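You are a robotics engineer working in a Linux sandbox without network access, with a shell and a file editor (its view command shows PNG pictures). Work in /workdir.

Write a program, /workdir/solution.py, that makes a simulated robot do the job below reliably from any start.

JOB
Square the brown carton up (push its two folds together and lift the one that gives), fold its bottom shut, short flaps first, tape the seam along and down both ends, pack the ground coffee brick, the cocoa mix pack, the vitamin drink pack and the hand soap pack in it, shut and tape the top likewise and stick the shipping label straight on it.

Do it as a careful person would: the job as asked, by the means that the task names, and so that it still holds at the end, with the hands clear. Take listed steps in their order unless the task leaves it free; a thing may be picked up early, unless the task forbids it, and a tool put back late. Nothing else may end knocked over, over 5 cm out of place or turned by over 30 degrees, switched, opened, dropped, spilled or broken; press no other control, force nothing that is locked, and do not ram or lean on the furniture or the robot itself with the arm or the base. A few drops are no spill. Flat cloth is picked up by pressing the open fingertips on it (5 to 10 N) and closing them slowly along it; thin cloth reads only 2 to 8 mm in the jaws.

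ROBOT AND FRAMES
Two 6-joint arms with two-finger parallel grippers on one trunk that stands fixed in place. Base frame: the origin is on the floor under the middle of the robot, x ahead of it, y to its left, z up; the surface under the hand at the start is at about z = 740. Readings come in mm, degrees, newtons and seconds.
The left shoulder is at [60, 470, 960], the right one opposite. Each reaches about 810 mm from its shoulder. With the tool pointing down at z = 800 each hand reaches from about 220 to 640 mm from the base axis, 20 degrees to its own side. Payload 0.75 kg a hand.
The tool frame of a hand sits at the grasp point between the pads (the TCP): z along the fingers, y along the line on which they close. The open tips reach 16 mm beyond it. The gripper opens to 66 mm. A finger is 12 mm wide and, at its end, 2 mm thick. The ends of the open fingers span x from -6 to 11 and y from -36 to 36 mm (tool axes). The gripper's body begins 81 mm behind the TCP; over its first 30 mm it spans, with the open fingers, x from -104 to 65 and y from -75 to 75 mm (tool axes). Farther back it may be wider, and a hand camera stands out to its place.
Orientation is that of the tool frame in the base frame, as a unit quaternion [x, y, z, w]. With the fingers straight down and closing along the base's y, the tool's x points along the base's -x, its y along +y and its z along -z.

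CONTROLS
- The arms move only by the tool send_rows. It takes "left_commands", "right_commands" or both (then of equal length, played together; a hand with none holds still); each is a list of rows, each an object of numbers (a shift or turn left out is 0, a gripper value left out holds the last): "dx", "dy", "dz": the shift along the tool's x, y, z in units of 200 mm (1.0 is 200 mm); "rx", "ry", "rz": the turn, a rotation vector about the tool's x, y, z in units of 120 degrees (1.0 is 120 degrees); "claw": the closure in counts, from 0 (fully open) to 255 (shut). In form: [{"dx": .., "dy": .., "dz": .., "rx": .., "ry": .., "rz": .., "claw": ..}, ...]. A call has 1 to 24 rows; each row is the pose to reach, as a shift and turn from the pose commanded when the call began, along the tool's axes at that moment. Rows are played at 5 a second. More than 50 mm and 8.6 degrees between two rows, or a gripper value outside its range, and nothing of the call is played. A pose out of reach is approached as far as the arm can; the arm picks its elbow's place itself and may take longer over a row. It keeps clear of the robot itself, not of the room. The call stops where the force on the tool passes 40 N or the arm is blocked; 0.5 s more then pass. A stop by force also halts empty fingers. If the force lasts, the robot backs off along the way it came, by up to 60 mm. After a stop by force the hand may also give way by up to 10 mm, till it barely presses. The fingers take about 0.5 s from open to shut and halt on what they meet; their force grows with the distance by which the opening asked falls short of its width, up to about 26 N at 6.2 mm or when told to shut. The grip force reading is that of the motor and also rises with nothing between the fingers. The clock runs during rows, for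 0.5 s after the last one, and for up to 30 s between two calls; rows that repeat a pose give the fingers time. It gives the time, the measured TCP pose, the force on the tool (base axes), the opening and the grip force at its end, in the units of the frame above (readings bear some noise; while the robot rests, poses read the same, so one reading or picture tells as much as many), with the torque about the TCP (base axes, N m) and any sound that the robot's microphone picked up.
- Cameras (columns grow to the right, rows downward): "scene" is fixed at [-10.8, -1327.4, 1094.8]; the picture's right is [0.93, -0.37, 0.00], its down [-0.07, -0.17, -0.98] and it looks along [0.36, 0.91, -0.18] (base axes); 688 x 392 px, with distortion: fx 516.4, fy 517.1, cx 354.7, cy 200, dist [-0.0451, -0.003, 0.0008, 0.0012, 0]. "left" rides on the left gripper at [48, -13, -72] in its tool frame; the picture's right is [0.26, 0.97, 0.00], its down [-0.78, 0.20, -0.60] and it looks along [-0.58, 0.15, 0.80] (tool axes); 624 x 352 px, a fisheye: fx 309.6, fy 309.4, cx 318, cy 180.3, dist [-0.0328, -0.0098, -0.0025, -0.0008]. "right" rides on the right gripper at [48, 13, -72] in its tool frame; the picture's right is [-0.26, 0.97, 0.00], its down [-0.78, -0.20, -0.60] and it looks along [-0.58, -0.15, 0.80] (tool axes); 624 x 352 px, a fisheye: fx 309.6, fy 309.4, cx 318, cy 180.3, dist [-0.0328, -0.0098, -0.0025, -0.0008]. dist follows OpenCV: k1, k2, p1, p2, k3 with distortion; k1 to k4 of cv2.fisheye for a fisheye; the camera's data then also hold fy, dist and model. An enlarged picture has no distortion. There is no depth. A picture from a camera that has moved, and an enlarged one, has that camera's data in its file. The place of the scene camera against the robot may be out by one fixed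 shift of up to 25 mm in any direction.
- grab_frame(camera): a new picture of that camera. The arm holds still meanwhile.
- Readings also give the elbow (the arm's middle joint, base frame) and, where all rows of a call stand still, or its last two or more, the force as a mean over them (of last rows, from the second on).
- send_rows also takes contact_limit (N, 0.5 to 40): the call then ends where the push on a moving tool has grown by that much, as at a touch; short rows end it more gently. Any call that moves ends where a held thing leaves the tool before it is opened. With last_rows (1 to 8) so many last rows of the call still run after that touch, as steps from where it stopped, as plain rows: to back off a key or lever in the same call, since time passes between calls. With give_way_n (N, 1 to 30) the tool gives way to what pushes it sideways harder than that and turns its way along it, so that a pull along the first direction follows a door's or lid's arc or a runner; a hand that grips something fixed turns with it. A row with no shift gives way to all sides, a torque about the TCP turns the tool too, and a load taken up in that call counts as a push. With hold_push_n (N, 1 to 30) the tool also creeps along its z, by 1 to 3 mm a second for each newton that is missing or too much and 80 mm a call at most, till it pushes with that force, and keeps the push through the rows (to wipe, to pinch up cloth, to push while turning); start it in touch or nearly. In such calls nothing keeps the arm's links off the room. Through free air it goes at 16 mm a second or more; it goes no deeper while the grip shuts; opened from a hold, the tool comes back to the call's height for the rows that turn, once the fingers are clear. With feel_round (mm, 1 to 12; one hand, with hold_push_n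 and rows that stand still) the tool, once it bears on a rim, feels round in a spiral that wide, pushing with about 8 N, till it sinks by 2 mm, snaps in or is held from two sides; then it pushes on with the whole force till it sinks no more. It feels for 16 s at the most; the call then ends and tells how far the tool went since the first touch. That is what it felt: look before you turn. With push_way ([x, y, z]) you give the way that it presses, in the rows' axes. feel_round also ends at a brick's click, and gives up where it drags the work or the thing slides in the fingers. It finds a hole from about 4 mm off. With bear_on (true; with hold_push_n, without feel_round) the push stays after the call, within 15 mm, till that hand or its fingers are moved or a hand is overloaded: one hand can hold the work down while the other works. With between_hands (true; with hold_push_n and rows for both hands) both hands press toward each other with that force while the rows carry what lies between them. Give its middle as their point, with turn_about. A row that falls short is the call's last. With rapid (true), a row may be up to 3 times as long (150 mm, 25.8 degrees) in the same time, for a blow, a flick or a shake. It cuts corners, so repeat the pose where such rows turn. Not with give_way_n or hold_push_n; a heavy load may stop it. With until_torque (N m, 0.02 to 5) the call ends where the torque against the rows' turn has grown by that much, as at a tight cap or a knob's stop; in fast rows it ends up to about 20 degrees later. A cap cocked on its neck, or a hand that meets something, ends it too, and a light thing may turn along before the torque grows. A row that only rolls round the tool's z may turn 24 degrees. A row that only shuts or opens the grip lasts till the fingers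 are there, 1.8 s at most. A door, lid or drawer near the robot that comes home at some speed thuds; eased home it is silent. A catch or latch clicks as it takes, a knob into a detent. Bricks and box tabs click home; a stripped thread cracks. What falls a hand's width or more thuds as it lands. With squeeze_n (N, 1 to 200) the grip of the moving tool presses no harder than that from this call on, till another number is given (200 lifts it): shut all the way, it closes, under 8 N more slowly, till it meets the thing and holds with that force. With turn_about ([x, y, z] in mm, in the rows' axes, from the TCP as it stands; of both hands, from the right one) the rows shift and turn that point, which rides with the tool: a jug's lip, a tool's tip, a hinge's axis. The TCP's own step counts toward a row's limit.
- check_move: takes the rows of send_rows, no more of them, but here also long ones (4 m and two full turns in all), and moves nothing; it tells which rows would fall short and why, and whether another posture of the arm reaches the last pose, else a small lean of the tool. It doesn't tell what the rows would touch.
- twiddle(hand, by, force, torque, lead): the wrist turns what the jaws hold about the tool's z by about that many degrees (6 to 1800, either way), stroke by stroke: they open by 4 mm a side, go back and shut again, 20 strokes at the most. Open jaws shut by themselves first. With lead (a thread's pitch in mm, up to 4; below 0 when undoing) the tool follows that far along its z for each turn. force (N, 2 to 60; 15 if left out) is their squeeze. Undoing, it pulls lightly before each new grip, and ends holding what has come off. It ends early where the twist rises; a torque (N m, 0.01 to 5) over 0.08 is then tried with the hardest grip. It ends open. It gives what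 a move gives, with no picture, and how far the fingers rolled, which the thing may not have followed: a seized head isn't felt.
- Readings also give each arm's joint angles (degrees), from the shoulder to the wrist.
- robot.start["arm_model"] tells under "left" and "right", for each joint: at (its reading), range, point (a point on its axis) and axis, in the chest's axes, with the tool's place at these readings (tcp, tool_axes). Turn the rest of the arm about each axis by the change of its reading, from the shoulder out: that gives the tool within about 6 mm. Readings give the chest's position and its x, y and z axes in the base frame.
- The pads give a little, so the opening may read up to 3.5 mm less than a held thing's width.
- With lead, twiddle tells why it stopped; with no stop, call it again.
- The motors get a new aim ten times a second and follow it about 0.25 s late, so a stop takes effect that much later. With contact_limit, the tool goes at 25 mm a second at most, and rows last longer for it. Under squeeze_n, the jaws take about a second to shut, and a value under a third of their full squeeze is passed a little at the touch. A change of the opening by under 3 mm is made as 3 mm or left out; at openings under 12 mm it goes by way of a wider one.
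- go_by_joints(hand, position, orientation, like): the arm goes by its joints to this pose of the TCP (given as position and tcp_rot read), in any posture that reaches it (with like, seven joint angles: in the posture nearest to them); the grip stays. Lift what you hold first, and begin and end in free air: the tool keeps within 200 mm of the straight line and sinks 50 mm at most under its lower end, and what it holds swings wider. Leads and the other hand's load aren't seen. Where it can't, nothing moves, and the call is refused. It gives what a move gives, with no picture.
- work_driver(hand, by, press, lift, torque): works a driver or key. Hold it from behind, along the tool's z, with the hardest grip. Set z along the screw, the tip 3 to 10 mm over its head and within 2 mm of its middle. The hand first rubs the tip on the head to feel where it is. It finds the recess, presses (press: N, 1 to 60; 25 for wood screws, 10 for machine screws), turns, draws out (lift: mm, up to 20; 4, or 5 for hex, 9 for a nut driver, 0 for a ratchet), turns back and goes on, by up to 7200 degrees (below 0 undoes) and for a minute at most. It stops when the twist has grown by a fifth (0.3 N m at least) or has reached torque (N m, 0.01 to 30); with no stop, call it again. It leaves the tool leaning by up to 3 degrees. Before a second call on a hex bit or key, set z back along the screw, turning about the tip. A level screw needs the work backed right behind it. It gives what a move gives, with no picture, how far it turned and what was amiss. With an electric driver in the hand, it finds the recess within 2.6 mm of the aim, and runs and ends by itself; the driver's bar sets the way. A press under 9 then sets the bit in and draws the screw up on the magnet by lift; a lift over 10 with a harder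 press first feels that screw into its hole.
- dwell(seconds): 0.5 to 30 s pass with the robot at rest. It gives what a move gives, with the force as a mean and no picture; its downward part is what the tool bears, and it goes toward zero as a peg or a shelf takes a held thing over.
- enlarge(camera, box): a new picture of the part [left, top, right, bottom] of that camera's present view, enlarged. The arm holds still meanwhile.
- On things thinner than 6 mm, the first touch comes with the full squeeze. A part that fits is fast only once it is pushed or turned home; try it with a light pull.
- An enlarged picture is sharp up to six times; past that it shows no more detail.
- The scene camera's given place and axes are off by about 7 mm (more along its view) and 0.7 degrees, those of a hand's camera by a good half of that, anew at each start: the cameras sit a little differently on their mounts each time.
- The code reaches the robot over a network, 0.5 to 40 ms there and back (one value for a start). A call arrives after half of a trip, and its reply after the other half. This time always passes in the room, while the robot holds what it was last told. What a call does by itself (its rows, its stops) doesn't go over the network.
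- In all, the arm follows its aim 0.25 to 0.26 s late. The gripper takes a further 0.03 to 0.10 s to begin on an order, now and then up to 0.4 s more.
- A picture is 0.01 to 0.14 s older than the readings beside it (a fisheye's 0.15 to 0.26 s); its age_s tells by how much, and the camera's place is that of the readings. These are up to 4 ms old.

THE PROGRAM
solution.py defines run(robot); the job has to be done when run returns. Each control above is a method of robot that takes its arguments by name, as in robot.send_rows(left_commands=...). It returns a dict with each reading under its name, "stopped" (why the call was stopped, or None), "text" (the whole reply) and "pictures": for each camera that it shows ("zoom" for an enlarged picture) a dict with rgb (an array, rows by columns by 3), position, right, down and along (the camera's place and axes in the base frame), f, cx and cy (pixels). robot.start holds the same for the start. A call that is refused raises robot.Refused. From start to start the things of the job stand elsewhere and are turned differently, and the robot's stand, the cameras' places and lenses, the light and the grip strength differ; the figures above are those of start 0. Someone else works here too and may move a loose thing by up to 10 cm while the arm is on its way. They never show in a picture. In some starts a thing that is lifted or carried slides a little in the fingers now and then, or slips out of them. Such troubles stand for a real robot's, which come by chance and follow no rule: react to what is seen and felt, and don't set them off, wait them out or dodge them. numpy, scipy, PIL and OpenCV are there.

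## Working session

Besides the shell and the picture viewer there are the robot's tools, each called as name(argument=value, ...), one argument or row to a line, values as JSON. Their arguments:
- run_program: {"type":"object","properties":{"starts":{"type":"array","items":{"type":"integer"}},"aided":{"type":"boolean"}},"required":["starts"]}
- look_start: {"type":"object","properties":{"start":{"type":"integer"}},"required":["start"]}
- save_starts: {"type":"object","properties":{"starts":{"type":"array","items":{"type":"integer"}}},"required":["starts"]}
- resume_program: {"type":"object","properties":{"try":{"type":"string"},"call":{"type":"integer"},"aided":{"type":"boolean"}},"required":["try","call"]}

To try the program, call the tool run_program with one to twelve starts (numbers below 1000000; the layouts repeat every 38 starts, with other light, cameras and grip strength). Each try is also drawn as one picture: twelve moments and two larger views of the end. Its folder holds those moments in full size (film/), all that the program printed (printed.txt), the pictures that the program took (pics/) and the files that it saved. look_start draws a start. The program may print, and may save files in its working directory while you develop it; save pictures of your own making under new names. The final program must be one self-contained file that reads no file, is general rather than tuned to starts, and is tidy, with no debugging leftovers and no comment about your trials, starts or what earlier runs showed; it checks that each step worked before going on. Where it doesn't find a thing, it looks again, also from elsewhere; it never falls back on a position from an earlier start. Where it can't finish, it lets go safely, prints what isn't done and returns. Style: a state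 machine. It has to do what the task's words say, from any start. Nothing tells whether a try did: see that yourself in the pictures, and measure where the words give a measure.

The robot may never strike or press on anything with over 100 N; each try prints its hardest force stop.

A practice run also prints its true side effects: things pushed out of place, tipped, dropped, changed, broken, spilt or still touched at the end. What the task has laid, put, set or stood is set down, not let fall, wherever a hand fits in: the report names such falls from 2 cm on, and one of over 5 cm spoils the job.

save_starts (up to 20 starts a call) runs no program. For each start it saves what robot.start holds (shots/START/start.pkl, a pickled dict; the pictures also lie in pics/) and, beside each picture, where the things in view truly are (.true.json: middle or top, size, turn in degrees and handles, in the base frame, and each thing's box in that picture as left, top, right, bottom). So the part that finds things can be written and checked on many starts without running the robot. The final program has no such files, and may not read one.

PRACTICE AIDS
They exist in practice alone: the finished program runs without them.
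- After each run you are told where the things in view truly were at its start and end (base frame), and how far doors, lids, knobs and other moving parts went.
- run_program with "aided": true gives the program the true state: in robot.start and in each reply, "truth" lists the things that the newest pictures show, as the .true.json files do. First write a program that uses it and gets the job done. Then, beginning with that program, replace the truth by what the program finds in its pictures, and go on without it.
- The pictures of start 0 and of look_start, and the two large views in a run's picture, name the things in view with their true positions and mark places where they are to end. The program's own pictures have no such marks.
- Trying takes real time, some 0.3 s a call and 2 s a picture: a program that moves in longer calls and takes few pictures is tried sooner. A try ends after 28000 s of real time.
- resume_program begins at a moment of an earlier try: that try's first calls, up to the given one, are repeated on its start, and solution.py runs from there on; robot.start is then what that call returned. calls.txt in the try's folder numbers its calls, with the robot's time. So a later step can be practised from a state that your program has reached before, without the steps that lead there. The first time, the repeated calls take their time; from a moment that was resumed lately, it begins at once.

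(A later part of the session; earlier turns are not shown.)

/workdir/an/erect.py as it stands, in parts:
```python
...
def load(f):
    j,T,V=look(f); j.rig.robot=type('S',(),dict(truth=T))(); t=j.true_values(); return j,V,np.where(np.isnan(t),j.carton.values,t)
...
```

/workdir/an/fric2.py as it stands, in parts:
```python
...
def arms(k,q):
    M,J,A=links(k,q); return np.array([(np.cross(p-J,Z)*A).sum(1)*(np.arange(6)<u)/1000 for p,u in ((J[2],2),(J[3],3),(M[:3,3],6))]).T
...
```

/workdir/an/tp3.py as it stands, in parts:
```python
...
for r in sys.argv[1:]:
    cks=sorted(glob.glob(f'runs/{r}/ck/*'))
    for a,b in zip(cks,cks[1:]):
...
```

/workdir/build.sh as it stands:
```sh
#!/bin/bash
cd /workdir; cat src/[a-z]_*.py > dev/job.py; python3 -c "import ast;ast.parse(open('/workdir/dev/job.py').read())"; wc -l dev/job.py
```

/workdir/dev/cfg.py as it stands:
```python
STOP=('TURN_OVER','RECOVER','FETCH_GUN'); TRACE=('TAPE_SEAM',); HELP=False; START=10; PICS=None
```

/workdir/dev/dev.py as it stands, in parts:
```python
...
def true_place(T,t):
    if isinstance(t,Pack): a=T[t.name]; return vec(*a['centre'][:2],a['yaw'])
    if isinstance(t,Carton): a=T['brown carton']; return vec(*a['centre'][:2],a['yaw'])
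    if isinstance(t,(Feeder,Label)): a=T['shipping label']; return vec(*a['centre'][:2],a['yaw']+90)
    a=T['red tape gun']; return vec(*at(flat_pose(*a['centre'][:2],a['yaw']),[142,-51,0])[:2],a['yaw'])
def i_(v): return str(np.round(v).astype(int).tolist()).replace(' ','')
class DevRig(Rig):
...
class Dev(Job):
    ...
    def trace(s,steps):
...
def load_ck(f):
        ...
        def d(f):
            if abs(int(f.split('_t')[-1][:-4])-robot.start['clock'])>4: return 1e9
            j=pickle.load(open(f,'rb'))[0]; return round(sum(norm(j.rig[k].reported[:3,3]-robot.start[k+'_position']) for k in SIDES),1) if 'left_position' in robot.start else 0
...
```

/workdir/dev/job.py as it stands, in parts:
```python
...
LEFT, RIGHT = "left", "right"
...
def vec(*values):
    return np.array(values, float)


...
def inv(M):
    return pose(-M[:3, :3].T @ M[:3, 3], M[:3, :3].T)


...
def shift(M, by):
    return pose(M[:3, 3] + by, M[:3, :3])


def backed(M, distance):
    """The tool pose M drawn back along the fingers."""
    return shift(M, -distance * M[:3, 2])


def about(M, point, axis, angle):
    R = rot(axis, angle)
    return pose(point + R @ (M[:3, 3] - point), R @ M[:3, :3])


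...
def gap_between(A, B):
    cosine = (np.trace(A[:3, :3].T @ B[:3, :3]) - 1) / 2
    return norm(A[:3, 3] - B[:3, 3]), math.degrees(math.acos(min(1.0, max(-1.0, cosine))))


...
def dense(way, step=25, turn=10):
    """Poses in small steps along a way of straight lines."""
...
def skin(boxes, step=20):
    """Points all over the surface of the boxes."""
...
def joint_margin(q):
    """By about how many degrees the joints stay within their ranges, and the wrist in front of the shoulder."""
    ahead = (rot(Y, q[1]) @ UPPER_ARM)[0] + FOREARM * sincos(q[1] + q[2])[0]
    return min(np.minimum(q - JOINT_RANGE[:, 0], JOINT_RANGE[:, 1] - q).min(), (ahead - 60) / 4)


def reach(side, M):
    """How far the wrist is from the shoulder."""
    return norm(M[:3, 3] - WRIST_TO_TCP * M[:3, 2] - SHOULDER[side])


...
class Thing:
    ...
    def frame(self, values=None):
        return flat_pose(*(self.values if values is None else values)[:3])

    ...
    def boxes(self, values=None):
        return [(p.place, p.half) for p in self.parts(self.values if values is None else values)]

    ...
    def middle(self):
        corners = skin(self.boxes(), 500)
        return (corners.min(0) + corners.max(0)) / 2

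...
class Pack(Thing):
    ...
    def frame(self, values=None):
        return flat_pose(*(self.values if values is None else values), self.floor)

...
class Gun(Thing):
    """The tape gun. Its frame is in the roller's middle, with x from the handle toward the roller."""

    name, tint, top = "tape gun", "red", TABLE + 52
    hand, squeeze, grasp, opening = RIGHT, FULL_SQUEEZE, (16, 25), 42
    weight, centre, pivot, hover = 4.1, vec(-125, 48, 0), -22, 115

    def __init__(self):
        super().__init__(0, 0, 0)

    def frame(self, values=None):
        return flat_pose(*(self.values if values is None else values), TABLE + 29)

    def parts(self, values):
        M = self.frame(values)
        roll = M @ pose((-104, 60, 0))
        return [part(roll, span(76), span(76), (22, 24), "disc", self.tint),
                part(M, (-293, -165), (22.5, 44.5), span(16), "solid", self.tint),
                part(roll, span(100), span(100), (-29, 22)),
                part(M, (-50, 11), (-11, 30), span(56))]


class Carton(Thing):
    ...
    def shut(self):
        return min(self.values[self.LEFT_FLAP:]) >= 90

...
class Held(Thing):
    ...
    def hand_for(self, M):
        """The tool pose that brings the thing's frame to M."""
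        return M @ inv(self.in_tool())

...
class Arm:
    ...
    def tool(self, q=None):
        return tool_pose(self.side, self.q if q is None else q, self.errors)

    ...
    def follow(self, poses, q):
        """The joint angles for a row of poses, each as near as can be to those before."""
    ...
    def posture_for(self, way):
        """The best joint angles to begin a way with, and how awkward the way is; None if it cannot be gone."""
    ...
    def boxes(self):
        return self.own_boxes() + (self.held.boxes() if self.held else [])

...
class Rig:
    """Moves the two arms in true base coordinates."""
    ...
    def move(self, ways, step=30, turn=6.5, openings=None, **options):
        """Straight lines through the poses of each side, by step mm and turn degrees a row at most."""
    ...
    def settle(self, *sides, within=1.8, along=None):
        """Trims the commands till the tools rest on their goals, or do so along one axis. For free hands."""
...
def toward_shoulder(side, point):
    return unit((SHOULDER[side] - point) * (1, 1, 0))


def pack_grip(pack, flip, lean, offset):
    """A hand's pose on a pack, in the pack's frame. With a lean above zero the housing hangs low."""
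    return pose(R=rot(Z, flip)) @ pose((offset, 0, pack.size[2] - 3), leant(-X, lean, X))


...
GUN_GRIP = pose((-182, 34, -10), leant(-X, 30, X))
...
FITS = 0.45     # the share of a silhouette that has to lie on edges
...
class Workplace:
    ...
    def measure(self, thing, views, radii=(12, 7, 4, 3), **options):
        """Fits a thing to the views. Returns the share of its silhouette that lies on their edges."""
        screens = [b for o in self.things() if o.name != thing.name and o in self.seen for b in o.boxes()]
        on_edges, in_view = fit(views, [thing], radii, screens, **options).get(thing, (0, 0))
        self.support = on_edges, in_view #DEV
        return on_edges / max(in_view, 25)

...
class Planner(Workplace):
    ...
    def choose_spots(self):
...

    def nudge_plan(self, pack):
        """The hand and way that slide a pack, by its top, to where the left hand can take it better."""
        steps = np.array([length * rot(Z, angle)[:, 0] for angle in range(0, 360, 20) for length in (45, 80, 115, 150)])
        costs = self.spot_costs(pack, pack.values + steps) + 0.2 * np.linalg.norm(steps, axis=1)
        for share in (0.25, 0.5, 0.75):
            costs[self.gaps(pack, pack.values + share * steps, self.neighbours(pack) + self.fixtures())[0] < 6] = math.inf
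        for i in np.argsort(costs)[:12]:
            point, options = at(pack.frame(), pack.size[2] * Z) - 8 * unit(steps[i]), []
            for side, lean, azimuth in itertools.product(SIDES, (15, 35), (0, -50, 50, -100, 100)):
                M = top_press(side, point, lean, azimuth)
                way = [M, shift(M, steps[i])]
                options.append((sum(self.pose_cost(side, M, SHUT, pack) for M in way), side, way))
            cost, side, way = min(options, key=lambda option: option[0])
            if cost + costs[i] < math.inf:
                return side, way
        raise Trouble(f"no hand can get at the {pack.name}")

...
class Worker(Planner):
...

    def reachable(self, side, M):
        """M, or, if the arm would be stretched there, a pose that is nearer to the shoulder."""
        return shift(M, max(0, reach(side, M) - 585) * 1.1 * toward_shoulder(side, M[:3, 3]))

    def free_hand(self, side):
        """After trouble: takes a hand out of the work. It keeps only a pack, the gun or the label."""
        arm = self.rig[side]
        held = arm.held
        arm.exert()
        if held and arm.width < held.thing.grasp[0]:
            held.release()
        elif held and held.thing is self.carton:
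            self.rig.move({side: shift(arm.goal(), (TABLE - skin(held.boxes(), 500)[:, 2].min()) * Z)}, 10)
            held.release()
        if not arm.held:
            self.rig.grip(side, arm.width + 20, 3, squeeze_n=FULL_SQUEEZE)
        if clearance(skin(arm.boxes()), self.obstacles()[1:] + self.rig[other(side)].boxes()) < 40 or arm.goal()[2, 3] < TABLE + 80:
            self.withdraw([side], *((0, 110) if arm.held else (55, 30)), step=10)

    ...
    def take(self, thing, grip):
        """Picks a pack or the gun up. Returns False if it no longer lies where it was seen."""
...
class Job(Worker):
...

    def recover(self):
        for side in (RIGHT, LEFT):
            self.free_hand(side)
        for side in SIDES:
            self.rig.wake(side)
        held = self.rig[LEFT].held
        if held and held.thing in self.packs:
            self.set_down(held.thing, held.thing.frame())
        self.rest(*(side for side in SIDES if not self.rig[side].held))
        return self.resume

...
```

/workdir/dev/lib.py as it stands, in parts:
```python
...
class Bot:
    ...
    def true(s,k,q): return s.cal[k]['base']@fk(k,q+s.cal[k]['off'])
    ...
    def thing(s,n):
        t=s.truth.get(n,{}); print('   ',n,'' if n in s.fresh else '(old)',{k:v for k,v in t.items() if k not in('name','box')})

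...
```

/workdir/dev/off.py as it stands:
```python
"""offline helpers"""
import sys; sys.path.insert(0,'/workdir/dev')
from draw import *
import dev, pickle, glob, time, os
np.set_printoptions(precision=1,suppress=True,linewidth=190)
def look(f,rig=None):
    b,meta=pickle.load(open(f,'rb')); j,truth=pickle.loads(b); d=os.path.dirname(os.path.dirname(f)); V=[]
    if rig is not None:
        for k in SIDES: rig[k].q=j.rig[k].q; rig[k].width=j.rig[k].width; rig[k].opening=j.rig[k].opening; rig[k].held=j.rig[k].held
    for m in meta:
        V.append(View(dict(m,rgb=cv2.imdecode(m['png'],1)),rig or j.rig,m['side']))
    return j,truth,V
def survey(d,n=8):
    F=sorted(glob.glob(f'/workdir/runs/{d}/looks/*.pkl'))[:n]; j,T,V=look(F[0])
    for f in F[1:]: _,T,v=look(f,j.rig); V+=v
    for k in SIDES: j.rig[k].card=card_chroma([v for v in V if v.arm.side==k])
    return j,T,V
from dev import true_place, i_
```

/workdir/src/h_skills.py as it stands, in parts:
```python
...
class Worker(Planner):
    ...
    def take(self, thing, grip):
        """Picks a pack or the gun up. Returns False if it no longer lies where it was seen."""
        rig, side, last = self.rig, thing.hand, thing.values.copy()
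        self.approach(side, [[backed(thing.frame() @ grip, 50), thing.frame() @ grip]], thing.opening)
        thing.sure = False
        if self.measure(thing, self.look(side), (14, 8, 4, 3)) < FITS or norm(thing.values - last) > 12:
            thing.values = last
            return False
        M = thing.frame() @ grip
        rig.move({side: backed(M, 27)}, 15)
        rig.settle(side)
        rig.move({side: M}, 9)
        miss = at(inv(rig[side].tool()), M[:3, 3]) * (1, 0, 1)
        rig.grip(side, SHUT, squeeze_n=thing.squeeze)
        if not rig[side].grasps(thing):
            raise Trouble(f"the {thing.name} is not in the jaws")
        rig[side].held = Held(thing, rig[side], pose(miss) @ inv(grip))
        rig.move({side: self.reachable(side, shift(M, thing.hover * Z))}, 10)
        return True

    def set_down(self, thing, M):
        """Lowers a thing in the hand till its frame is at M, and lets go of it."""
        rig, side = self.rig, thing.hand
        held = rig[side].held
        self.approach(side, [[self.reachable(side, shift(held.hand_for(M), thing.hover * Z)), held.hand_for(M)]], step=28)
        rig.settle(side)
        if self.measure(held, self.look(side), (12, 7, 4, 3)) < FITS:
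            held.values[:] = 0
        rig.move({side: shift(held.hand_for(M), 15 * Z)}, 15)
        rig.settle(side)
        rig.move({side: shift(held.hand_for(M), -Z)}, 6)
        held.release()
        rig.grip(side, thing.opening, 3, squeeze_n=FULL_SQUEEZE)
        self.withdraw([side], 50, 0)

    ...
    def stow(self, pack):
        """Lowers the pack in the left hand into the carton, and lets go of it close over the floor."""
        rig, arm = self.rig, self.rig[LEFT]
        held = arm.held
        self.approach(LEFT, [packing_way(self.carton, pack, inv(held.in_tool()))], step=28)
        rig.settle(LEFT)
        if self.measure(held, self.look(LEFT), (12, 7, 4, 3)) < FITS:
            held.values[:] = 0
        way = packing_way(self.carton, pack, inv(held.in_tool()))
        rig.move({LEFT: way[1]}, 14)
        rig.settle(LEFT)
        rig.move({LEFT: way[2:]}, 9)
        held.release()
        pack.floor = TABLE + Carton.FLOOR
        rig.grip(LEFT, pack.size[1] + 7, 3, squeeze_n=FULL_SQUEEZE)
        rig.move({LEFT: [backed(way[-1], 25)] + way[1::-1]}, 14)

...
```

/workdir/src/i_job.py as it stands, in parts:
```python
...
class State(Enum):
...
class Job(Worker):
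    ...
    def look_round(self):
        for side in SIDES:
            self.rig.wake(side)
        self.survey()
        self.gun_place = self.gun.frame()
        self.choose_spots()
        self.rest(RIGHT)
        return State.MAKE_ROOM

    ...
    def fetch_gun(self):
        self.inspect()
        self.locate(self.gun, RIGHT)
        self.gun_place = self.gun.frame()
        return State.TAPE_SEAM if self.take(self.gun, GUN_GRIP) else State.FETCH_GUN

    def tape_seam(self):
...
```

View /workdir/runs/102_start10/film.png

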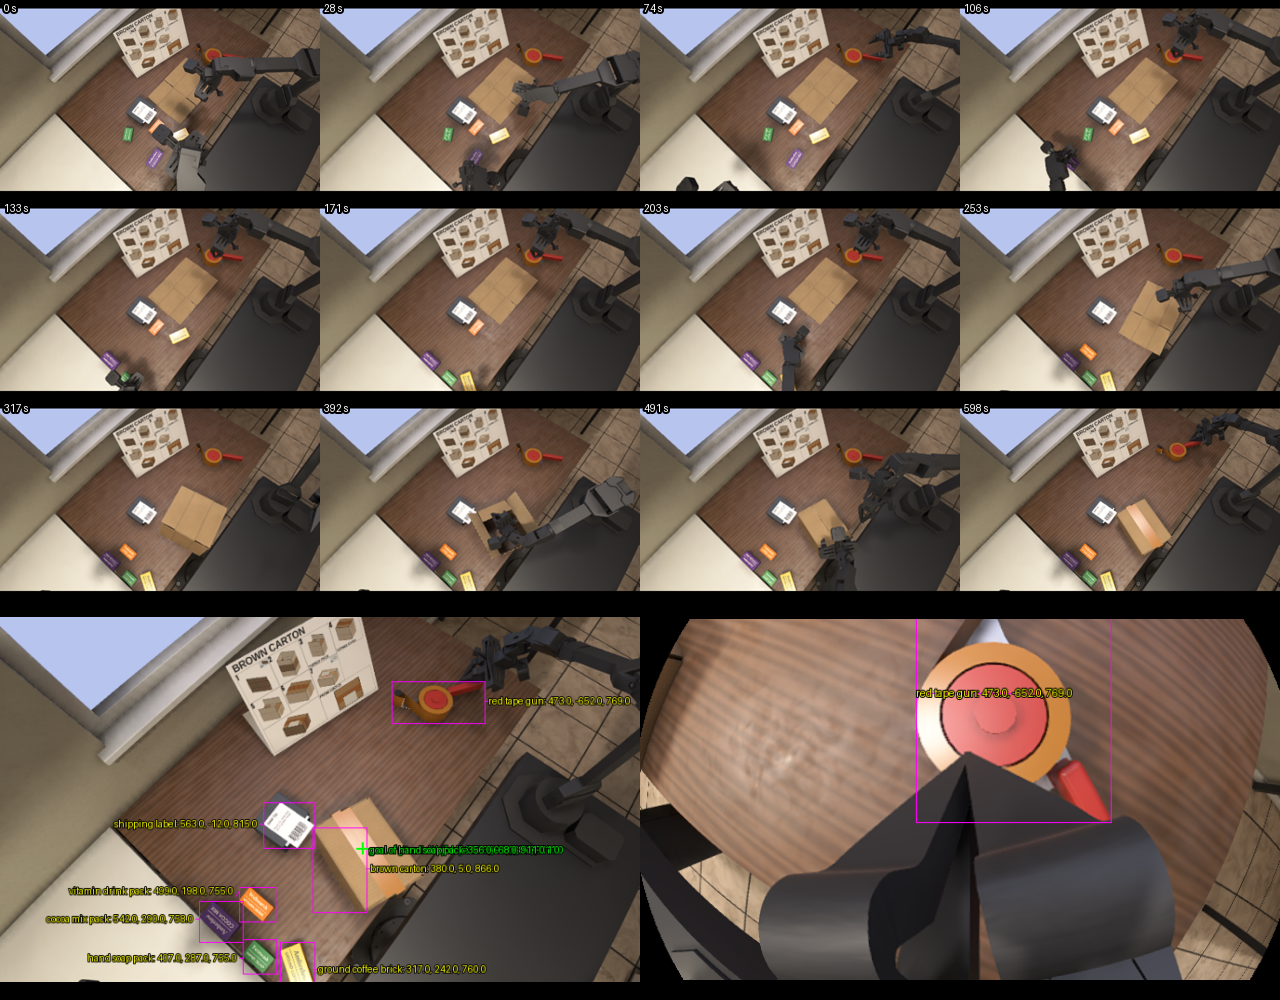

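```bash
cd /workdir; cat dev/trial.py | head -20; cat > dev/trial.py <<'P'
from job import *
def patch(Dev):
    import dev
    def send(s,steps,options):
        n=len(next(iter(steps.values()))); cuts=[0,n]
        if s.robot.n==335: cuts=[0]+list(range(8,n))+[n]; print('rows',n)
        for a,b in zip(cuts,cuts[1:]):
            try: Rig.send(s,{k:v[a:b] for k,v in steps.items()},options)
            finally: dev.DevRig.job.trace(steps); print('      q',s[RIGHT].q.round(), 'tcp',s[RIGHT].tool()[:3,3].round())
    dev.DevRig.send=send
P
echo "STOP=('CHECK_TAPE','RECOVER','FETCH_GUN'); TRACE=('PUT_GUN_BACK',); HELP=False; START=10; PICS=None" > dev/cfg.py
```

```text
from job import *
def shot(s,side,point,offsets,name):
    s.gaze(side,np.array([point,point+1.]),offsets); v=s.look(side)[0]; p=v.project(point)
    b=[int(np.clip(p[0]-90,0,444)),int(np.clip(p[1]-60,0,232))]; r=s.rig.robot.enlarge(camera=side,box=b+[b[0]+180,b[1]+120]); cv2.imwrite(f'v_{name}.png',r['pictures']['zoom']['rgb'][...,::-1])
```

resume_program(
  try="102_start10",
  call=333,
  aided=true,
)

```text
start 10: the program ran to its end; ended at 611 s after 18 calls; force stops 0; side effects: none; picture: runs/103_start10/film.png
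truly, at the start (base frame, mm): ground coffee brick middle [343.0, -39.0, 760.0], turned 64.0 degrees; brown carton inside top [456.0, -205.0, 818.0], turned -92.0 degrees; cocoa mix pack middle [369.0, 133.0, 758.0], turned -84.0 degrees; vitamin drink pack middle [469.0, 3.0, 755.0], turned 89.0 degrees; hand soap pack middle [564.0, 131.0, 755.0], turned 123.0 degrees; shipping label middle [563.0, -12.0, 815.0], turned -85.0 degrees; brown carton left bottom flap middle [417.0, -169.0, 748.0], turned to 0.0 degrees (shut 90.0, open 0.0); brown carton front bottom flap middle [412.0, -204.0, 742.0], turned to 0.0 degrees (shut 90.0, open 0.0); brown carton back bottom flap middle [407.0, -354.0, 751.0], turned to 0.0 degrees (shut 90.0, open 0.0); brown carton left wall middle [502.0, -172.0, 748.0], turned to 2.0 degrees (shut 90.0, open 0.0); brown carton back wall middle [496.0, -357.0, 751.0], turned to 178.0 degrees (shut 90.0, open 0.0); brown carton left top flap middle [587.0, -175.0, 748.0], turned to 0.0 degrees (shut 90.0, open 0.0); brown carton front top flap middle [590.0, -210.0, 742.0], turned to 0.0 degrees (shut 90.0, open 0.0); brown carton back top flap middle [585.0, -360.0, 751.0], turned to 0.0 degrees (shut 90.0, open 0.0); label feeder middle [589.0, -10.0, 777.0], turned -85.0 degrees
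truly, at the end (base frame, mm): brown carton middle [380.0, 5.0, 866.0], turned 162.0 degrees; ground coffee brick middle [317.0, 242.0, 760.0], turned 151.0 degrees; brown carton inside top [356.0, -68.0, 911.0], turned 162.0 degrees; cocoa mix pack middle [542.0, 290.0, 758.0], turned 1.0 degrees; vitamin drink pack middle [499.0, 198.0, 755.0], turned -179.0 degrees; hand soap pack middle [407.0, 287.0, 755.0], turned -179.0 degrees; shipping label middle [563.0, -12.0, 815.0], turned -85.0 degrees; red tape gun middle [453.0, -589.0, 769.0], turned 28.0 degrees
truly, parts that move: brown carton left bottom flap turns from 90 (shut) to 0 (open) degrees: 0 at the start, 0 to 90 on the way, 90 at the end; brown carton front bottom flap turns from 90 (shut) to 0 (open) degrees: 0 at the start, 0 to 90.3 on the way, 90.3 at the end; brown carton back bottom flap turns from 90 (shut) to 0 (open) degrees: 0 at the start, 0 to 90.3 on the way, 90.1 at the end; brown carton left wall turns from 90 (shut) to 0 (open) degrees: 2 at the start, 2 to 87.4 on the way, 87.4 at the end; brown carton back wall turns from 90 (shut) to 0 (open) degrees: 178 at the start, 92.6 to 178 on the way, 92.6 at the end; brown carton left top flap turns from 90 (shut) to 0 (open) degrees: 0 at the start, 0 to 0 on the way, 0 at the end; brown carton front top flap turns from 90 (shut) to 0 (open) degrees: 0 at the start, -6.5 to 0 on the way, -1.6 at the end; brown carton back top flap turns from 90 (shut) to 0 (open) degrees: 0 at the start, 0 to 0 on the way, 0 at the end
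```

```bash
cd /workdir; cut -c1-130 $(ls -d runs/* | tail -1)/out.txt | grep -v " r\[\| l\["; cat $(ls -d runs/* | tail -1)/printed.txt | head
```

```text
0.5 from /workdir/runs/102_start10/ck/0333_PUT_GUN_BACK_t584.pkl
333 t=584 PUT_GUN_BACK
  334 roller gun z 1132 tilt 87 pivot 17 along 50 depth 8 y -12 -1 w 22.6 g [6,3,7] True
      q [ 19.   5.  73. -19.  65.   3.] tcp [ 548. -370. 1170.]
  335 roller gun z 962 tilt 50 pivot 19 along 45 depth 12 y -12 4 w 22.1 g [-1,-4,9] True
      q [-26.   5. 101.  19.  53.  56.] tcp [ 483. -622.  991.]
rows 13
  336 roller gun z 921 tilt 25 pivot 18 along 44 depth 14 y -16 1 w 22.1 g [-4,-2,9] True
      q [-33.   6. 112.  32.  49.  82.] tcp [ 443. -625.  930.]
  337 roller gun z 916 tilt 22 pivot 19 along 44 depth 14 y -16 1 w 21.8 g [-5,-1,9] True
      q [-34.   6. 114.  34.  49.  85.] tcp [ 436. -625.  923.]
  338 roller gun z 913 tilt 21 pivot 18 along 44 depth 14 y -16 0 w 21.8 g [-5,-1,9] True
      q [-35.   6. 115.  35.  49.  88.] tcp [ 431. -625.  918.]
  339 roller gun z 909 tilt 19 pivot 19 along 44 depth 15 y -16 0 w 21.8 g [-5,0,9] True
      q [-36.   7. 116.  36.  49.  91.] tcp [ 426. -626.  912.]
  340 roller gun z 901 tilt 18 pivot 19 along 44 depth 14 y -17 -0 w 21.8 g [-5,0,9] True
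      q [-36.   7. 118.  38.  47.  94.] tcp [ 421. -625.  903.]
  341 roller gun z 874 tilt 18 pivot 19 along 44 depth 14 y -18 -0 w 21.8 g [-5,0,9] True
      q [-37.  10. 120.  41.  44.  89.] tcp [ 421. -625.  877.]
  342 roller gun z 871 tilt 18 pivot 18 along 43 depth 14 y -17 0 w 21.8 g [-5,0,9] True
      q [-37.  11. 120.  42.  43.  88.] tcp [ 421. -626.  873.]
  344 see tape g BAD 12/27 [1,-2,-4,-1,-12,2] by [1,-2,-4,-1,-12,2] err[10,-5,3]
  345 roller gun z 780 tilt 5 pivot 5 along 45 depth 11 y -18 0 w 21.8 g [-5,0,9] True
      q [-37.  26. 123.  60.  31.  65.] tcp [ 421. -627.  773.]
  346 roller gun z 769 tilt 0 pivot 0 along 46 depth 9 y -18 -0 w 21.8 g [-5,0,9] True
      q [-37.  28. 123.  63.  30.  62.] tcp [ 420. -627.  760.]
      q [-37.  28. 123.  64.  30.  61.] tcp [ 421. -628.  758.]
      q [-41.  20. 125.  54.  35.  69.] tcp [ 398. -638.  799.]
      q [-37.   1. 128.  54.  42.  60.] tcp [ 411. -602.  911.]
  351 see tape g 57/73 [599,-570,27] by [-1,6,2] err[-3,-3,-1]
351 t=611 CHECK_TAPE
```

```bash
cd /workdir; grep -n -B7 -A6 "! 490" runs/096_start5/out.txt | cut -c1-140; grep -H "left the tool" runs/0[5-9]*/out.txt | grep '!' | sed 's/; the comm.*//; s/runs.//; s/.out.txt:   !//; s/stopped in//; s/: the held.*//' | tr '\n' ';'
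```

```text
112-   aim -1.0
113-   ! 473 heard: rip, rip
114-   ! 478 heard: rip, rip, rip
115-   ! 481 heard: rip
116-   ! 483 heard: rip
117-   ! 485 heard: snap
118-488 t=852 PUT_GUN_BACK
119:   ! 490 heard: thud
120:   ! 490 stopped in row 14 (right hand): the held thing left the tool; the commanded pose is now the measured one
121-PUT_GUN_BACK: stopped in row 14 (right hand): the held thing left the tool; the commanded pose is now the measured one
122-490 t=861 RECOVER
123-496 t=870 PUT_GUN_BACK
124-PUT_GUN_BACK: the tape gun is not to be seen
125-514 t=893 RECOVER
126-520 t=900 PUT_GUN_BACK
051_start18 223 [' row 12 (right hand);053_start18 307 [' row 4 (left hand);090_start2 204  row 6 (left hand);090_start5 51  row 5 (left hand);091_start1 51  row 1 (left hand);092_start1 696  row 6 (right hand);092_start5 49  row 6 (left hand);092_start5 83  row 6 (left hand);096_start1 84  row 5 (left hand);096_start10 329  row 13 (right hand);096_start12 65  row 6 (left hand);096_start12 330  row 4 (right hand);096_start5 490  row 14 (right hand);096_start9 1049  row 6 (right hand);099_start10 329  row 13 (right hand);
```

```bash
cd /workdir; cat > an/drop3.py <<'P'
import sys; sys.path.insert(0,'/workdir/dev')
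from off import *
for a in sys.argv[1:]:
    r,n=a.split('@'); F=sorted(glob.glob(f'runs/{r}/ck/*')); i=[k for k,f in enumerate(F) if int(f.split('/')[-1][:4])>=int(n)][0]
    j,T=dev.load_ck(F[i]); arm=[x for x in j.rig.arms.values() if x.held][0]; h=arm.held; B=skin(h.boxes(),500); t=T[h.name.replace('tape gun','red tape gun')]
    print(a,h.name[:6],'at',i_(h.middle()),'low',int(B[:,2].min()-TABLE),'tilt',int(np.degrees(np.arccos(h.frame()[2,2]))),'from',i_(h.thing.middle()),'now',i_(t['centre']),t['tilt'],'w',arm.width)
P
python3 an/drop3.py 090_start2@204 090_start5@51 092_start5@49 092_start5@83 096_start1@84 096_start12@65 092_start1@696 096_start9@1049 096_start10@329 096_start12@330 096_start5@490 102_start10@336
```

```text
090_start2@204 vitami at [373,9,807] low 51 tilt 0 from [372,10,755] now [372,7,755] 0 w 19.7
090_start5@51 ground at [382,173,870] low 109 tilt 0 from [349,152,760] now [352,150,760] 0 w 16.0
092_start5@49 ground at [391,188,864] low 103 tilt 0 from [349,152,760] now [366,163,760] 0 w 24.5
092_start5@83 vitami at [478,150,815] low 59 tilt 0 from [476,151,755] now [481,153,755] 0 w 14.0
096_start1@84 ground at [396,33,937] low 167 tilt 12 from [383,51,760] now [395,36,760] 0 w 15.7
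096_start12@65 cocoa  at [442,191,814] low 55 tilt 0 from [440,194,758] now [439,195,758] 0 w 43.8
092_start1@696 tape g at [594,-554,883] low 100 tilt 14 from [520,-564,768] now [543,-582,769] 0 w 0.0
096_start9@1049 tape g at [554,-398,879] low 99 tilt 10 from [484,-410,768] now [495,-434,769] 0 w 0.0
096_start10@329 tape g at [471,-592,840] low 70 tilt 0 from [469,-592,768] now [456,-603,769] 0 w 0.0
096_start12@330 tape g at [498,-464,832] low 62 tilt 1 from [498,-466,768] now [521,-485,769] 0 w 0.0
096_start5@490 tape g at [556,-415,955] low 159 tilt 30 from [522,-513,768] now [764,-446,768] 178 w 0.0
102_start10@336 tape g at [478,-591,926] low 152 tilt 4 from [468,-592,768] now [473,-652,769] 0 w 0.0
```

```bash
cd /workdir; python3 - <<'P'
import sys; sys.path.insert(0,'an'); from sub import *
sub('b','vec(-125, 48, 0), -22, 115','vec(-125, 48, 0), -22, 190')
cut('h','        rig.settle(side)\n        if self.measure(held, self.look(side), (12, 7, 4, 3)) < FITS:\n            held.values[:] = 0\n        rig.move({side: shift(held.hand_for(M), 15 * Z)}, 15)','        rig.settle(side)\n        rig.move({side: shift(held.hand_for(M), -Z)}, 6)','''        if thing in self.packs:
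            self.check_hold()
        rig.move({side: shift(held.hand_for(M), 15 * Z)}, 15)
''')
sub('h','''        rig.settle(LEFT)
        if self.measure(held, self.look(LEFT), (12, 7, 4, 3)) < FITS:
            held.values[:] = 0
''','''        self.check_hold()
''')
sub('h','''    def set_down(self''','''    def check_hold(self):
        """Measures how far the pack in the left hand has slid."""
        held = self.rig[LEFT].held
        self.rig.settle(LEFT)
        if self.measure(held, self.look(LEFT), (12, 7, 4, 3)) < FITS:
            held.values[:] = 0

    def set_down(self''')
P
./build.sh; echo "from job import *" > dev/trial.py; sed -n '/def set_down/,/def meet_folds/p' src/h_skills.py; cut -c1-170 runs/096_start11/out.txt | sed -n '48,56p'
cat > an/g2.py <<'P'
import sys; sys.path.insert(0,'/workdir/dev')
from off import *
import json
for s in range(20):
    T={t['name']:t for t in json.load(open(glob.glob(f'shots/{s}/pics/*scene.true.json')[0]))} if 0 else None
P
ls shots | tr '\n' ' '; cat an/layouts.py | head -20
```

```text
2610 dev/job.py
    def set_down(self, thing, M):
        """Lowers a thing in the hand till its frame is at M, and lets go of it."""
        rig, side = self.rig, thing.hand
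        held = rig[side].held
        self.approach(side, [[self.reachable(side, shift(held.hand_for(M), thing.hover * Z)), held.hand_for(M)]], step=28)
        if thing in self.packs:
            self.check_hold()
        rig.move({side: shift(held.hand_for(M), 15 * Z)}, 15)
        rig.settle(side)
        rig.move({side: shift(held.hand_for(M), -Z)}, 6)
        held.release()
        rig.grip(side, thing.opening, 3, squeeze_n=FULL_SQUEEZE)
        self.withdraw([side], 50, 0)

    def meet_folds(self, wall, higher):
   lag left [ 1.  5. -4.]
   lag span [-3.  3.  1.]
226 t=406 FETCH_GUN
  232 insp 0.67 uptur [349,-88,-5,87,90,90,90,90] err [-4,-4,-1,-1,0,0,0,0] 
  236 see tape g 67/73 [569,-611,348] by [4,6,3] err[-11,-6,0]
FETCH_GUN: the right arm cannot reach [ 399. -539.  759.]
236 t=423 RECOVER
244 t=441 PUT_GUN_BACK
  248 see tape g 72/80 [569,-611,348] by [3,7,3] err[-12,-5,0]
0 1 10 11 12 13 14 15 16 17 18 19 2 3 4 5 6 7 8 9 import json,glob,numpy as np,cv2
S=0.36
ims=[]
for n in range(20):
    th={}
    for f in glob.glob(f'shots/{n}/pics/*.true.json'):
        for t in json.load(open(f))['things']: th[t['name']]=t
    im=np.full((230,400,3),255,np.uint8)
    px=lambda p:(int((450-p[1])*S),int((760-p[0])*S))
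    def box(c,yaw,a0,a1,b0,b1,col,f=1):
        y=np.radians(yaw); u=np.array([np.cos(y),np.sin(y)]); v=np.array([-u[1],u[0]])
        P=np.array([px(np.array(c[:2])+a*u+b*v) for a,b in((a0,b0),(a1,b0),(a1,b1),(a0,b1))])
        cv2.fillPoly(im,[P],col) if f<0 else cv2.polylines(im,[P],True,col,1)
    for x in range(200,800,100): cv2.line(im,px((x,450)),px((x,-660)),(225,)*3)
    for y in range(-600,500,100): cv2.line(im,px((130,y)),px((760,y)),(225 if y else 150,)*3)
    for k,t in th.items():
        if k=='brown carton': box(t['centre'],t['yaw'],-110,260,-127,127,(60,120,180))
        col={'ground':(0,200,230),'cocoa':(160,0,120),'vitamin':(0,120,255),'hand':(0,170,0),'label':(60,60,60),'red':(0,0,255)}.get(k.split()[0])
        if col: s=t['size']; box(t['centre'],t['yaw'],-s[0]/2,s[0]/2,-s[1]/2,s[1]/2,col,-1 if 'gun' not in k else 1)
        if 'gun' in k: cv2.circle(im,px(t['handles'][0]),3,col,-1)
```

```bash
cd /workdir; cat > an/g2.py <<'P'
import sys; sys.path.insert(0,'/workdir/dev')
from off import *
import json
class R: start=pickle.load(open('/workdir/shots/0/start.pkl','rb'))
j=Job(R); a=j.rig[RIGHT]; a.goal_q=REST.copy()
for s in range(20):
    T={}
    for f in glob.glob(f'shots/{s}/pics/*.true.json'):
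        for t in json.load(open(f))['things']: T[t['name']]=t
    if 'red tape gun' not in T: print(s,'-'); continue
    j.gun.values=true_place(T,j.gun); o=''
    for tw in (0,8,-8,16,-16,22,-22):
        M=j.gun.frame()@GUN_GRIP; M=about(M,M[:3,3],Z,tw); way=[backed(M,50),M,shift(M,190*Z)]; f=a.posture_for(way)
        if f: tr=np.array(a.follow(dense(way),f[1])); o+=' %d:%d(m%d w%d)'%(tw,f[0],min(joint_margin(q) for q in tr),np.abs(tr[:,4]).min())
        else: o+=' %d:-'%tw
    print(s,i_(j.gun.values),o)
P
python3 an/g2.py
```

```text
0 -
1 -
2 -
3 -
4 -
5 -
6 -
7 -
8 -
9 -
10 -
11 -
12 -
13 -
14 -
15 -
16 -
17 -
18 -
19 -
```

```bash
cd /workdir; python3 - <<'P'
import json,glob
for f in glob.glob('shots/3/pics/*.true.json'):
    print([t['name'] for t in json.load(open(f))['things'] if 'carton' not in t['name']])
P
for s in $(seq 0 19); do f=$(ls runs/*_start$s/out.txt | tac | xargs grep -h -m1 "see tape g [0-9]" | head -1); echo "$s $f"; done | cut -c1-70
```

```text
['ground coffee brick', 'cocoa mix pack', 'vitamin drink pack', 'hand soap pack', 'shipping label']
['ground coffee brick', 'cocoa mix pack', 'vitamin drink pack', 'hand soap pack', 'shipping label']
['ground coffee brick', 'cocoa mix pack', 'vitamin drink pack', 'hand soap pack', 'shipping label']
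0   39 see tape g 50/66 [580,-643,11] by [1,-2,1] err[-7,8,1]
1   39 see tape g 43/62 [661,-615,360] by [5,9,5] err[-1,1,0]
2   39 see tape g 28/41 [520,-783,352] by [9,12,7] err[-2,1,-1]
3   39 see tape g 33/52 [588,-601,10] by [4,10,5] err[0,1,0]
4   39 see tape g 55/70 [580,-503,15] by [-1,-2,0] err[-3,1,0]
5   39 see tape g 53/70 [654,-517,21] by [1,2,1] err[-5,-1,-1]
6   51 see tape g 35/52 [673,-690,8] by [3,5,3] err[-4,-6,-1]
7   39 see tape g 61/73 [629,-582,357] by [1,3,2] err[1,0,0]
8   39 see tape g 62/73 [599,-521,32] by [1,3,2] err[-2,5,1]
9   39 see tape g 62/70 [611,-437,14] by [-1,-4,-1] err[-2,0,0]
10   351 see tape g 57/73 [599,-570,27] by [-1,6,2] err[-3,-3,-1]
11   39 see tape g 70/75 [569,-610,348] by [4,7,3] err[-12,-5,0]
12   39 see tape g 57/68 [638,-501,10] by [-1,-1,0] err[0,1,0]
13   39 see tape g 69/75 [687,-498,12] by [2,6,2] err[2,5,0]
14 
15 
16 
17 
18 
19 ls: cannot access 'runs/*_start14/out.txt': No such file or directory
ls: cannot access 'runs/*_start16/out.txt': No such file or directory
```

```bash
cd /workdir; cat > an/g2.py <<'P'
import sys; sys.path.insert(0,'/workdir/dev')
from off import *
class R: start=pickle.load(open('/workdir/shots/0/start.pkl','rb'))
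j=Job(R); a=j.rig[RIGHT]; a.goal_q=REST.copy()
G=[[580,-643,11],[661,-615,360],[520,-783,352],[588,-601,10],[580,-503,15],[654,-517,21],[673,-690,8],[629,-582,357],[599,-521,32],[611,-437,14],[599,-570,27],[569,-610,348],[638,-501,10],[687,-498,12],[560,-500,0],[540,-560,-8],[520,-440,10],[690,-480,2]]
for g in G:
    j.gun.values=vec(*g); o=''
    for tw in (0,10,-10,20,-20):
        M=j.gun.frame()@GUN_GRIP; M=about(M,M[:3,3],Z,tw); way=[backed(M,50),M,shift(M,190*Z)]; f=a.posture_for(way)
        if f: tr=np.array(a.follow(dense(way),f[1])); o+=' %d:%d(m%d w%d q5=%d)'%(tw,f[0],min(joint_margin(q) for q in tr),np.abs(tr[:,4]).min(),tr[-1,5])
        else: o+=' %d:-'%tw
    print(i_(g),o)
P
python3 an/g2.py
```

```text
[580,-643,11]  0:74(m44 w22 q5=110) 10:70(m43 w28 q5=99) -10:78(m40 w17 q5=124) 20:66(m41 w33 q5=89) -20:113(m34 w12 q5=140)
[661,-615,360]  0:126(m25 w9 q5=149) 10:77(m41 w15 q5=132) -10:389(m5 w3 q5=169) 20:71(m39 w21 q5=118) -20:376(m5 w3 q5=-169)
[520,-783,352]  0:80(m43 w20 q5=116) 10:75(m43 w25 q5=104) -10:88(m40 w15 q5=131) 20:71(m42 w31 q5=94) -20:156(m25 w9 q5=149)
[588,-601,10]  0:76(m38 w19 q5=120) 10:72(m42 w23 q5=107) -10:97(m36 w13 q5=136) 20:67(m44 w29 q5=96) -20:185(m18 w7 q5=156)
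[580,-503,15]  0:81(m31 w15 q5=131) 10:72(m34 w20 q5=115) -10:167(m24 w9 q5=150) 20:68(m37 w25 q5=102) -20:-
[654,-517,21]  0:72(m41 w19 q5=121) 10:67(m40 w25 q5=108) -10:89(m38 w13 q5=136) 20:63(m38 w32 q5=98) -20:156(m20 w7 q5=154)
[673,-690,8]  0:72(m35 w23 q5=122) 10:68(m33 w30 q5=110) -10:77(m36 w17 q5=136) 20:64(m32 w37 q5=100) -20:114(m22 w10 q5=152)
[629,-582,357]  0:292(m10 w5 q5=164) 10:116(m30 w11 q5=144) -10:- 20:74(m43 w16 q5=127) -20:156(m23 w8 q5=-151)
[599,-521,32]  0:67(m42 w29 q5=98) 10:62(m40 w34 q5=89) -10:71(m43 w23 q5=109) 20:58(m39 w40 q5=80) -20:75(m42 w18 q5=122)
[611,-437,14]  0:180(m18 w7 q5=156) 10:91(m36 w13 q5=136) -10:- 20:70(m39 w19 q5=120) -20:197(m16 w6 q5=-158)
[599,-570,27]  0:68(m41 w29 q5=98) 10:63(m40 w35 q5=89) -10:72(m43 w23 q5=109) 20:59(m38 w41 q5=81) -20:76(m44 w18 q5=122)
[569,-610,348]  0:- 10:215(m17 w6 q5=157) -10:203(m19 w7 q5=-155) 20:105(m31 w13 q5=137) -20:99(m31 w13 q5=-135)
[638,-501,10]  0:140(m25 w9 q5=149) 10:77(m42 w15 q5=131) -10:440(m4 w3 q5=170) 20:70(m43 w20 q5=116) -20:355(m7 w4 q5=-167)
[687,-498,12]  0:110(m27 w10 q5=147) 10:72(m39 w16 q5=131) -10:302(m7 w4 q5=167) 20:67(m38 w23 q5=117) -20:431(m2 w2 q5=-172)
[560,-500,0]  0:- 10:225(m16 w7 q5=158) -10:204(m20 w8 q5=-154) 20:109(m26 w13 q5=137) -20:98(m26 w14 q5=-134)
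[540,-560,-8]  0:- 10:275(m12 w5 q5=161) -10:187(m22 w9 q5=-151) 20:124(m23 w13 q5=139) -20:90(m24 w15 q5=-131)
[520,-440,10]  0:- 10:170(m17 w10 q5=148) -10:329(m7 w5 q5=-163) 20:88(m19 w17 q5=128) -20:141(m17 w12 q5=-141)
[690,-480,2]  0:- 10:165(m14 w6 q5=160) -10:162(m15 w6 q5=-159) 20:92(m33 w12 q5=141) -20:92(m34 w13 q5=-140)
```

```bash
cd /workdir; python3 - <<'P'
import sys; sys.path.insert(0,'an'); from sub import *
sub('b','FULL_SQUEEZE, (16, 25), 42','FULL_SQUEEZE, (16, 27), 48')
sub('g','''    def nudge_plan(self''','''    def gun_grip(self, place):
        """The grip on the gun at a place. Where the wrist would come near its limit, the jaws are set askew."""
        def cost(twist):
            M = place @ askew(twist)
            found = self.rig[RIGHT].posture_for([backed(M, 50), M, self.reachable(RIGHT, shift(M, Gun.hover * Z))])
            return found[0] + 7 * abs(twist) if found else math.inf

        def askew(twist):
            return about(GUN_GRIP, GUN_GRIP[:3, 3], Z, twist)

        return askew(min((0, 8, -8, 16, -16), key=cost))

    def nudge_plan(self''')
cut('h','    def reachable(self','    def free_hand','')
sub('e','''def pack_grip(''','''def reachable(side, M):
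    """M, or, if the arm would be stretched there, a pose that is nearer to the shoulder."""
    return shift(M, max(0, reach(side, M) - 585) * 1.1 * toward_shoulder(side, M[:3, 3]))


def pack_grip(''')
sub('h','''    def check_hold(self''','''    def take_gun(self):
        """Picks the gun up. Jaws that are set askew turn it into line as they shut."""
        grip = self.gun_grip(self.gun.frame())
        if self.take(self.gun, grip):
            held = self.rig[RIGHT].held
            held.taken = held.taken @ grip @ inv(GUN_GRIP)

    def check_hold(self''')
sub('i','''        self.gun_place = self.gun.frame()
        self.choose_spots()''','''        self.gun_place = self.gun.frame() @ self.gun_grip(self.gun.frame()) @ inv(GUN_GRIP)
        self.choose_spots()''')
sub('i','''        self.gun_place = self.gun.frame()
        return State.TAPE_SEAM if self.take(self.gun, GUN_GRIP) else State.FETCH_GUN''','''        self.take_gun()
        return State.TAPE_SEAM if self.rig[RIGHT].held else State.FETCH_GUN''')
sub('i','''        self.take(self.gun, GUN_GRIP)
''','''        self.take_gun()
''')
P
sed -i 's/self\.reachable(/reachable(/g' src/*.py; ./build.sh; grep -n "gun_place" src/i_job.py
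```

```text
2630 dev/job.py
49:        self.gun_place = None
92:                    self.set_down(held.thing, self.gun_place if held.thing is self.gun else held.thing.frame())
100:        self.gun_place = self.gun.frame() @ self.gun_grip(self.gun.frame()) @ inv(GUN_GRIP)
216:            self.set_down(self.gun, self.gun_place)
218:        if np.less(gap_between(self.gun.frame(), self.gun_place), (25, 15)).all():
```

```bash
cd /workdir; python3 - <<'P'
import sys; sys.path.insert(0,'an'); from sub import *
sub('i','''        self.gun_place = self.gun.frame() @ self.gun_grip(self.gun.frame()) @ inv(GUN_GRIP)
        self.choose_spots()''','''        self.note_gun_place()
        self.choose_spots()''')
sub('i','''    def recover(self):''','''    def note_gun_place(self):
        """The gun is to go back to where it lies now, in line with the jaws that take it."""
        self.gun_place = self.gun.frame() @ self.gun_grip(self.gun.frame()) @ inv(GUN_GRIP)

    def gun_in_place(self):
        return np.less(gap_between(self.gun.frame(), self.gun_place), (25, 12)).all()

    def recover(self):''')
sub('i','''        self.take_gun()
        return State.TAPE_SEAM''','''        if not self.gun_in_place():
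            self.note_gun_place()
        self.take_gun()
        return State.TAPE_SEAM''')
sub('i','if np.less(gap_between(self.gun.frame(), self.gun_place), (25, 15)).all():','if self.gun_in_place():')
P
./build.sh; echo "STOP=('TURN_OVER','RECOVER'); TRACE=(); HELP=False; START=11; PICS=None" > dev/cfg.py; cat >> dev/trial.py <<'P'
def patch(Dev):
    f=Dev.fetch_gun
    def g(s):
        s.gun.opening=48; s.note_gun_place(); return f(s)
    Dev.fetch_gun=g
P
```

```text
2639 dev/job.py
```

resume_program(
  try="096_start11",
  call=226,
  aided=true,
)

```text
start 11: the program ran to its end; ended at 554 s after 83 calls; force stops 0; side effects: none; picture: runs/104_start11/film.png
truly, at the start (base frame, mm): brown carton middle [358.0, -165.0, 742.0], turned -88.0 degrees; ground coffee brick middle [326.0, 97.0, 760.0], turned -12.0 degrees; brown carton inside top [313.0, -166.0, 818.0], turned -88.0 degrees; cocoa mix pack middle [373.0, 266.0, 758.0], turned -152.0 degrees; vitamin drink pack middle [445.0, 105.0, 755.0], turned -93.0 degrees; hand soap pack middle [567.0, 220.0, 755.0], turned -121.0 degrees; shipping label middle [526.0, 96.0, 815.0], turned -90.0 degrees; brown carton left wall middle [356.0, -130.0, 748.0], turned to 2.0 degrees (shut 90.0, open 0.0); brown carton left bottom flap middle [271.0, -133.0, 748.0], turned to 0.0 degrees (shut 90.0, open 0.0); brown carton front bottom flap middle [269.0, -168.0, 742.0], turned to 0.0 degrees (shut 90.0, open 0.0); brown carton left top flap middle [441.0, -127.0, 748.0], turned to 0.0 degrees (shut 90.0, open 0.0); brown carton front top flap middle [446.0, -162.0, 742.0], turned to 0.0 degrees (shut 90.0, open 0.0); brown carton back wall middle [363.0, -315.0, 751.0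], turned to 178.0 degrees (shut 90.0, open 0.0); brown carton back bottom flap middle [274.0, -318.0, 751.0], turned to 0.0 degrees (shut 90.0, open 0.0); brown carton back top flap middle [451.0, -312.0, 751.0], turned to 0.0 degrees (shut 90.0, open 0.0); label feeder middle [552.0, 97.0, 777.0], turned -90.0 degrees
truly, at the end (base frame, mm): brown carton middle [363.0, -5.0, 866.0], turned 176.0 degrees; ground coffee brick middle [445.0, 398.0, 760.0], turned 1.0 degrees; brown carton inside top [357.0, -82.0, 911.0], turned 176.0 degrees; cocoa mix pack middle [373.0, 266.0, 758.0], turned -152.0 degrees; vitamin drink pack middle [327.0, 411.0, 755.0], turned -178.0 degrees; hand soap pack middle [567.0, 220.0, 755.0], turned -121.0 degrees; shipping label middle [526.0, 96.0, 815.0], turned -90.0 degrees; brown carton back bottom flap middle [348.0, -120.0, 917.0], turned to 90.1 degrees (shut 90.0, open 0.0); brown carton right bottom flap middle [280.0, -78.0, 913.0], turned to 90.0 degrees (shut 90.0, open 0.0); brown carton front bottom flap middle [360.0, -43.0, 917.0], turned to 90.3 degrees (shut 90.0, open 0.0); brown carton left bottom flap middle [428.0, -85.0, 913.0], turned to 90.0 degrees (shut 90.0, open 0.0); brown carton back wall middle [345.0, -158.0, 866.0], turned to 92.6 degrees (shut 90.0, open 0.0); brown carton right wall middle [242.0, -74.0, 866.0], turned to 87.4 degrees (shut 90.0, open 0.0); brown carton left wall middle [466.0, -90.0, 866.0], turned to 87.4 degrees (shut 90.0, open 0.0); brown carton back top flap middle [345.0, -157.0, 778.0], turned to 1.2 degrees (shut 90.0, open 0.0); brown carton right top flap middle [243.0, -73.0, 782.0], turned to -0.0 degrees (shut 90.0, open 0.0)
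truly, parts that move: brown carton left wall turns from 90 (shut) to 0 (open) degrees: 2 at the start, 2 to 135.1 on the way, 87.4 at the end; brown carton left bottom flap turns from 90 (shut) to 0 (open) degrees: 0 at the start, 0 to 129.1 on the way, 90 at the end; brown carton front bottom flap turns from 90 (shut) to 0 (open) degrees: 0 at the start, -51.9 to 90.3 on the way, 90.3 at the end; brown carton left top flap turns from 90 (shut) to 0 (open) degrees: 0 at the start, 0 to 0 on the way, 0 at the end; brown carton front top flap turns from 90 (shut) to 0 (open) degrees: 0 at the start, -4.9 to 2.9 on the way, -0.2 at the end; brown carton back wall turns from 90 (shut) to 0 (open) degrees: 178 at the start, 45 to 178 on the way, 92.6 at the end; brown carton back bottom flap turns from 90 (shut) to 0 (open) degrees: 0 at the start, -51 to 90.6 on the way, 90.1 at the end; brown carton back top flap turns from 90 (shut) to 0 (open) degrees: 0 at the start, -0.4 to 3.5 on the way, 1.2 at the end
```

```bash
cd /workdir; cut -c1-130 $(ls -d runs/* | tail -1)/out.txt; echo "from job import *" > dev/trial.py; cut -c1-150 runs/096_start2/out.txt | tail -22
```

```text
0.3 from /workdir/runs/096_start11/ck/0226_FETCH_GUN_t406.pkl
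226 t=406 FETCH_GUN
  232 insp 0.66 uptur [349,-88,-5,87,90,90,90,90] err [-4,-5,-1,-1,0,0,0,0] 
  236 see tape g 71/75 [568,-612,347] by [3,5,2] err[-12,-6,-1]
  239 see tape g 72/84 [568,-612,347] by [0,-1,0] err[-12,-7,-1]
244 t=437 TAPE_SEAM
   aim -24.0
   aim -4.0
   ! 259 heard: rip
   ! 260 heard: rip
   aim 1.0
   ! 269 heard: rip, rip
   ! 274 heard: rip, rip, rip
   ! 279 heard: rip
   ! 280 heard: rip
   ! 281 heard: snap
284 t=512 PUT_GUN_BACK
  294 see tape g 66/70 [539,-652,332] by [4,4,2] err[-13,-4,0]
294 t=532 CHECK_TAPE
  300 insp 0.64 uptur [350,-87,-4,87,90,90,90,90] err [-4,-5,0,-1,0,0,0,0] 
   gains [33 42 52]
   gains [31 29 26]
   gains [76 52 15 21 34 37 45 49 52 54 54 55]
309 t=554 TURN_OVER
   gains [ 1  0  8 23 34 41 46 48 50 52 51 50]
   gains [30 30 34 38 39 36 33 28 23 19 15 11]
377 t=674 TURN_OVER
   ! 387 stopped in row 4 (left hand): the force on the tool passed its limit at 41 N (the readings are from after the stop); the commanded
TURN_OVER: stopped in row 4 (left hand): the force on the tool passed its limit at 41 N (the readings are from after the stop); the commanded pose is 
387 t=709 RECOVER
395 t=726 CHECK_TURN
CHECK_TURN: the carton is not to be seen as it should be
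407 t=740 RECOVER
413 t=748 CHECK_TURN
CHECK_TURN: the carton is not to be seen as it should be
425 t=762 RECOVER
431 t=770 CHECK_TURN
CHECK_TURN: the carton is not to be seen as it should be
443 t=785 RECOVER
449 t=794 CHECK_TURN
CHECK_TURN: the carton is not to be seen as it should be
461 t=808 RECOVER
467 t=817 CHECK_TURN
CHECK_TURN: the carton is not to be seen as it should be
479 t=831 GIVE_UP
Not done: packing the ground coffee brick, packing the cocoa mix pack, packing the vitamin drink pack, packing the hand soap pack, taping the top, sti
```

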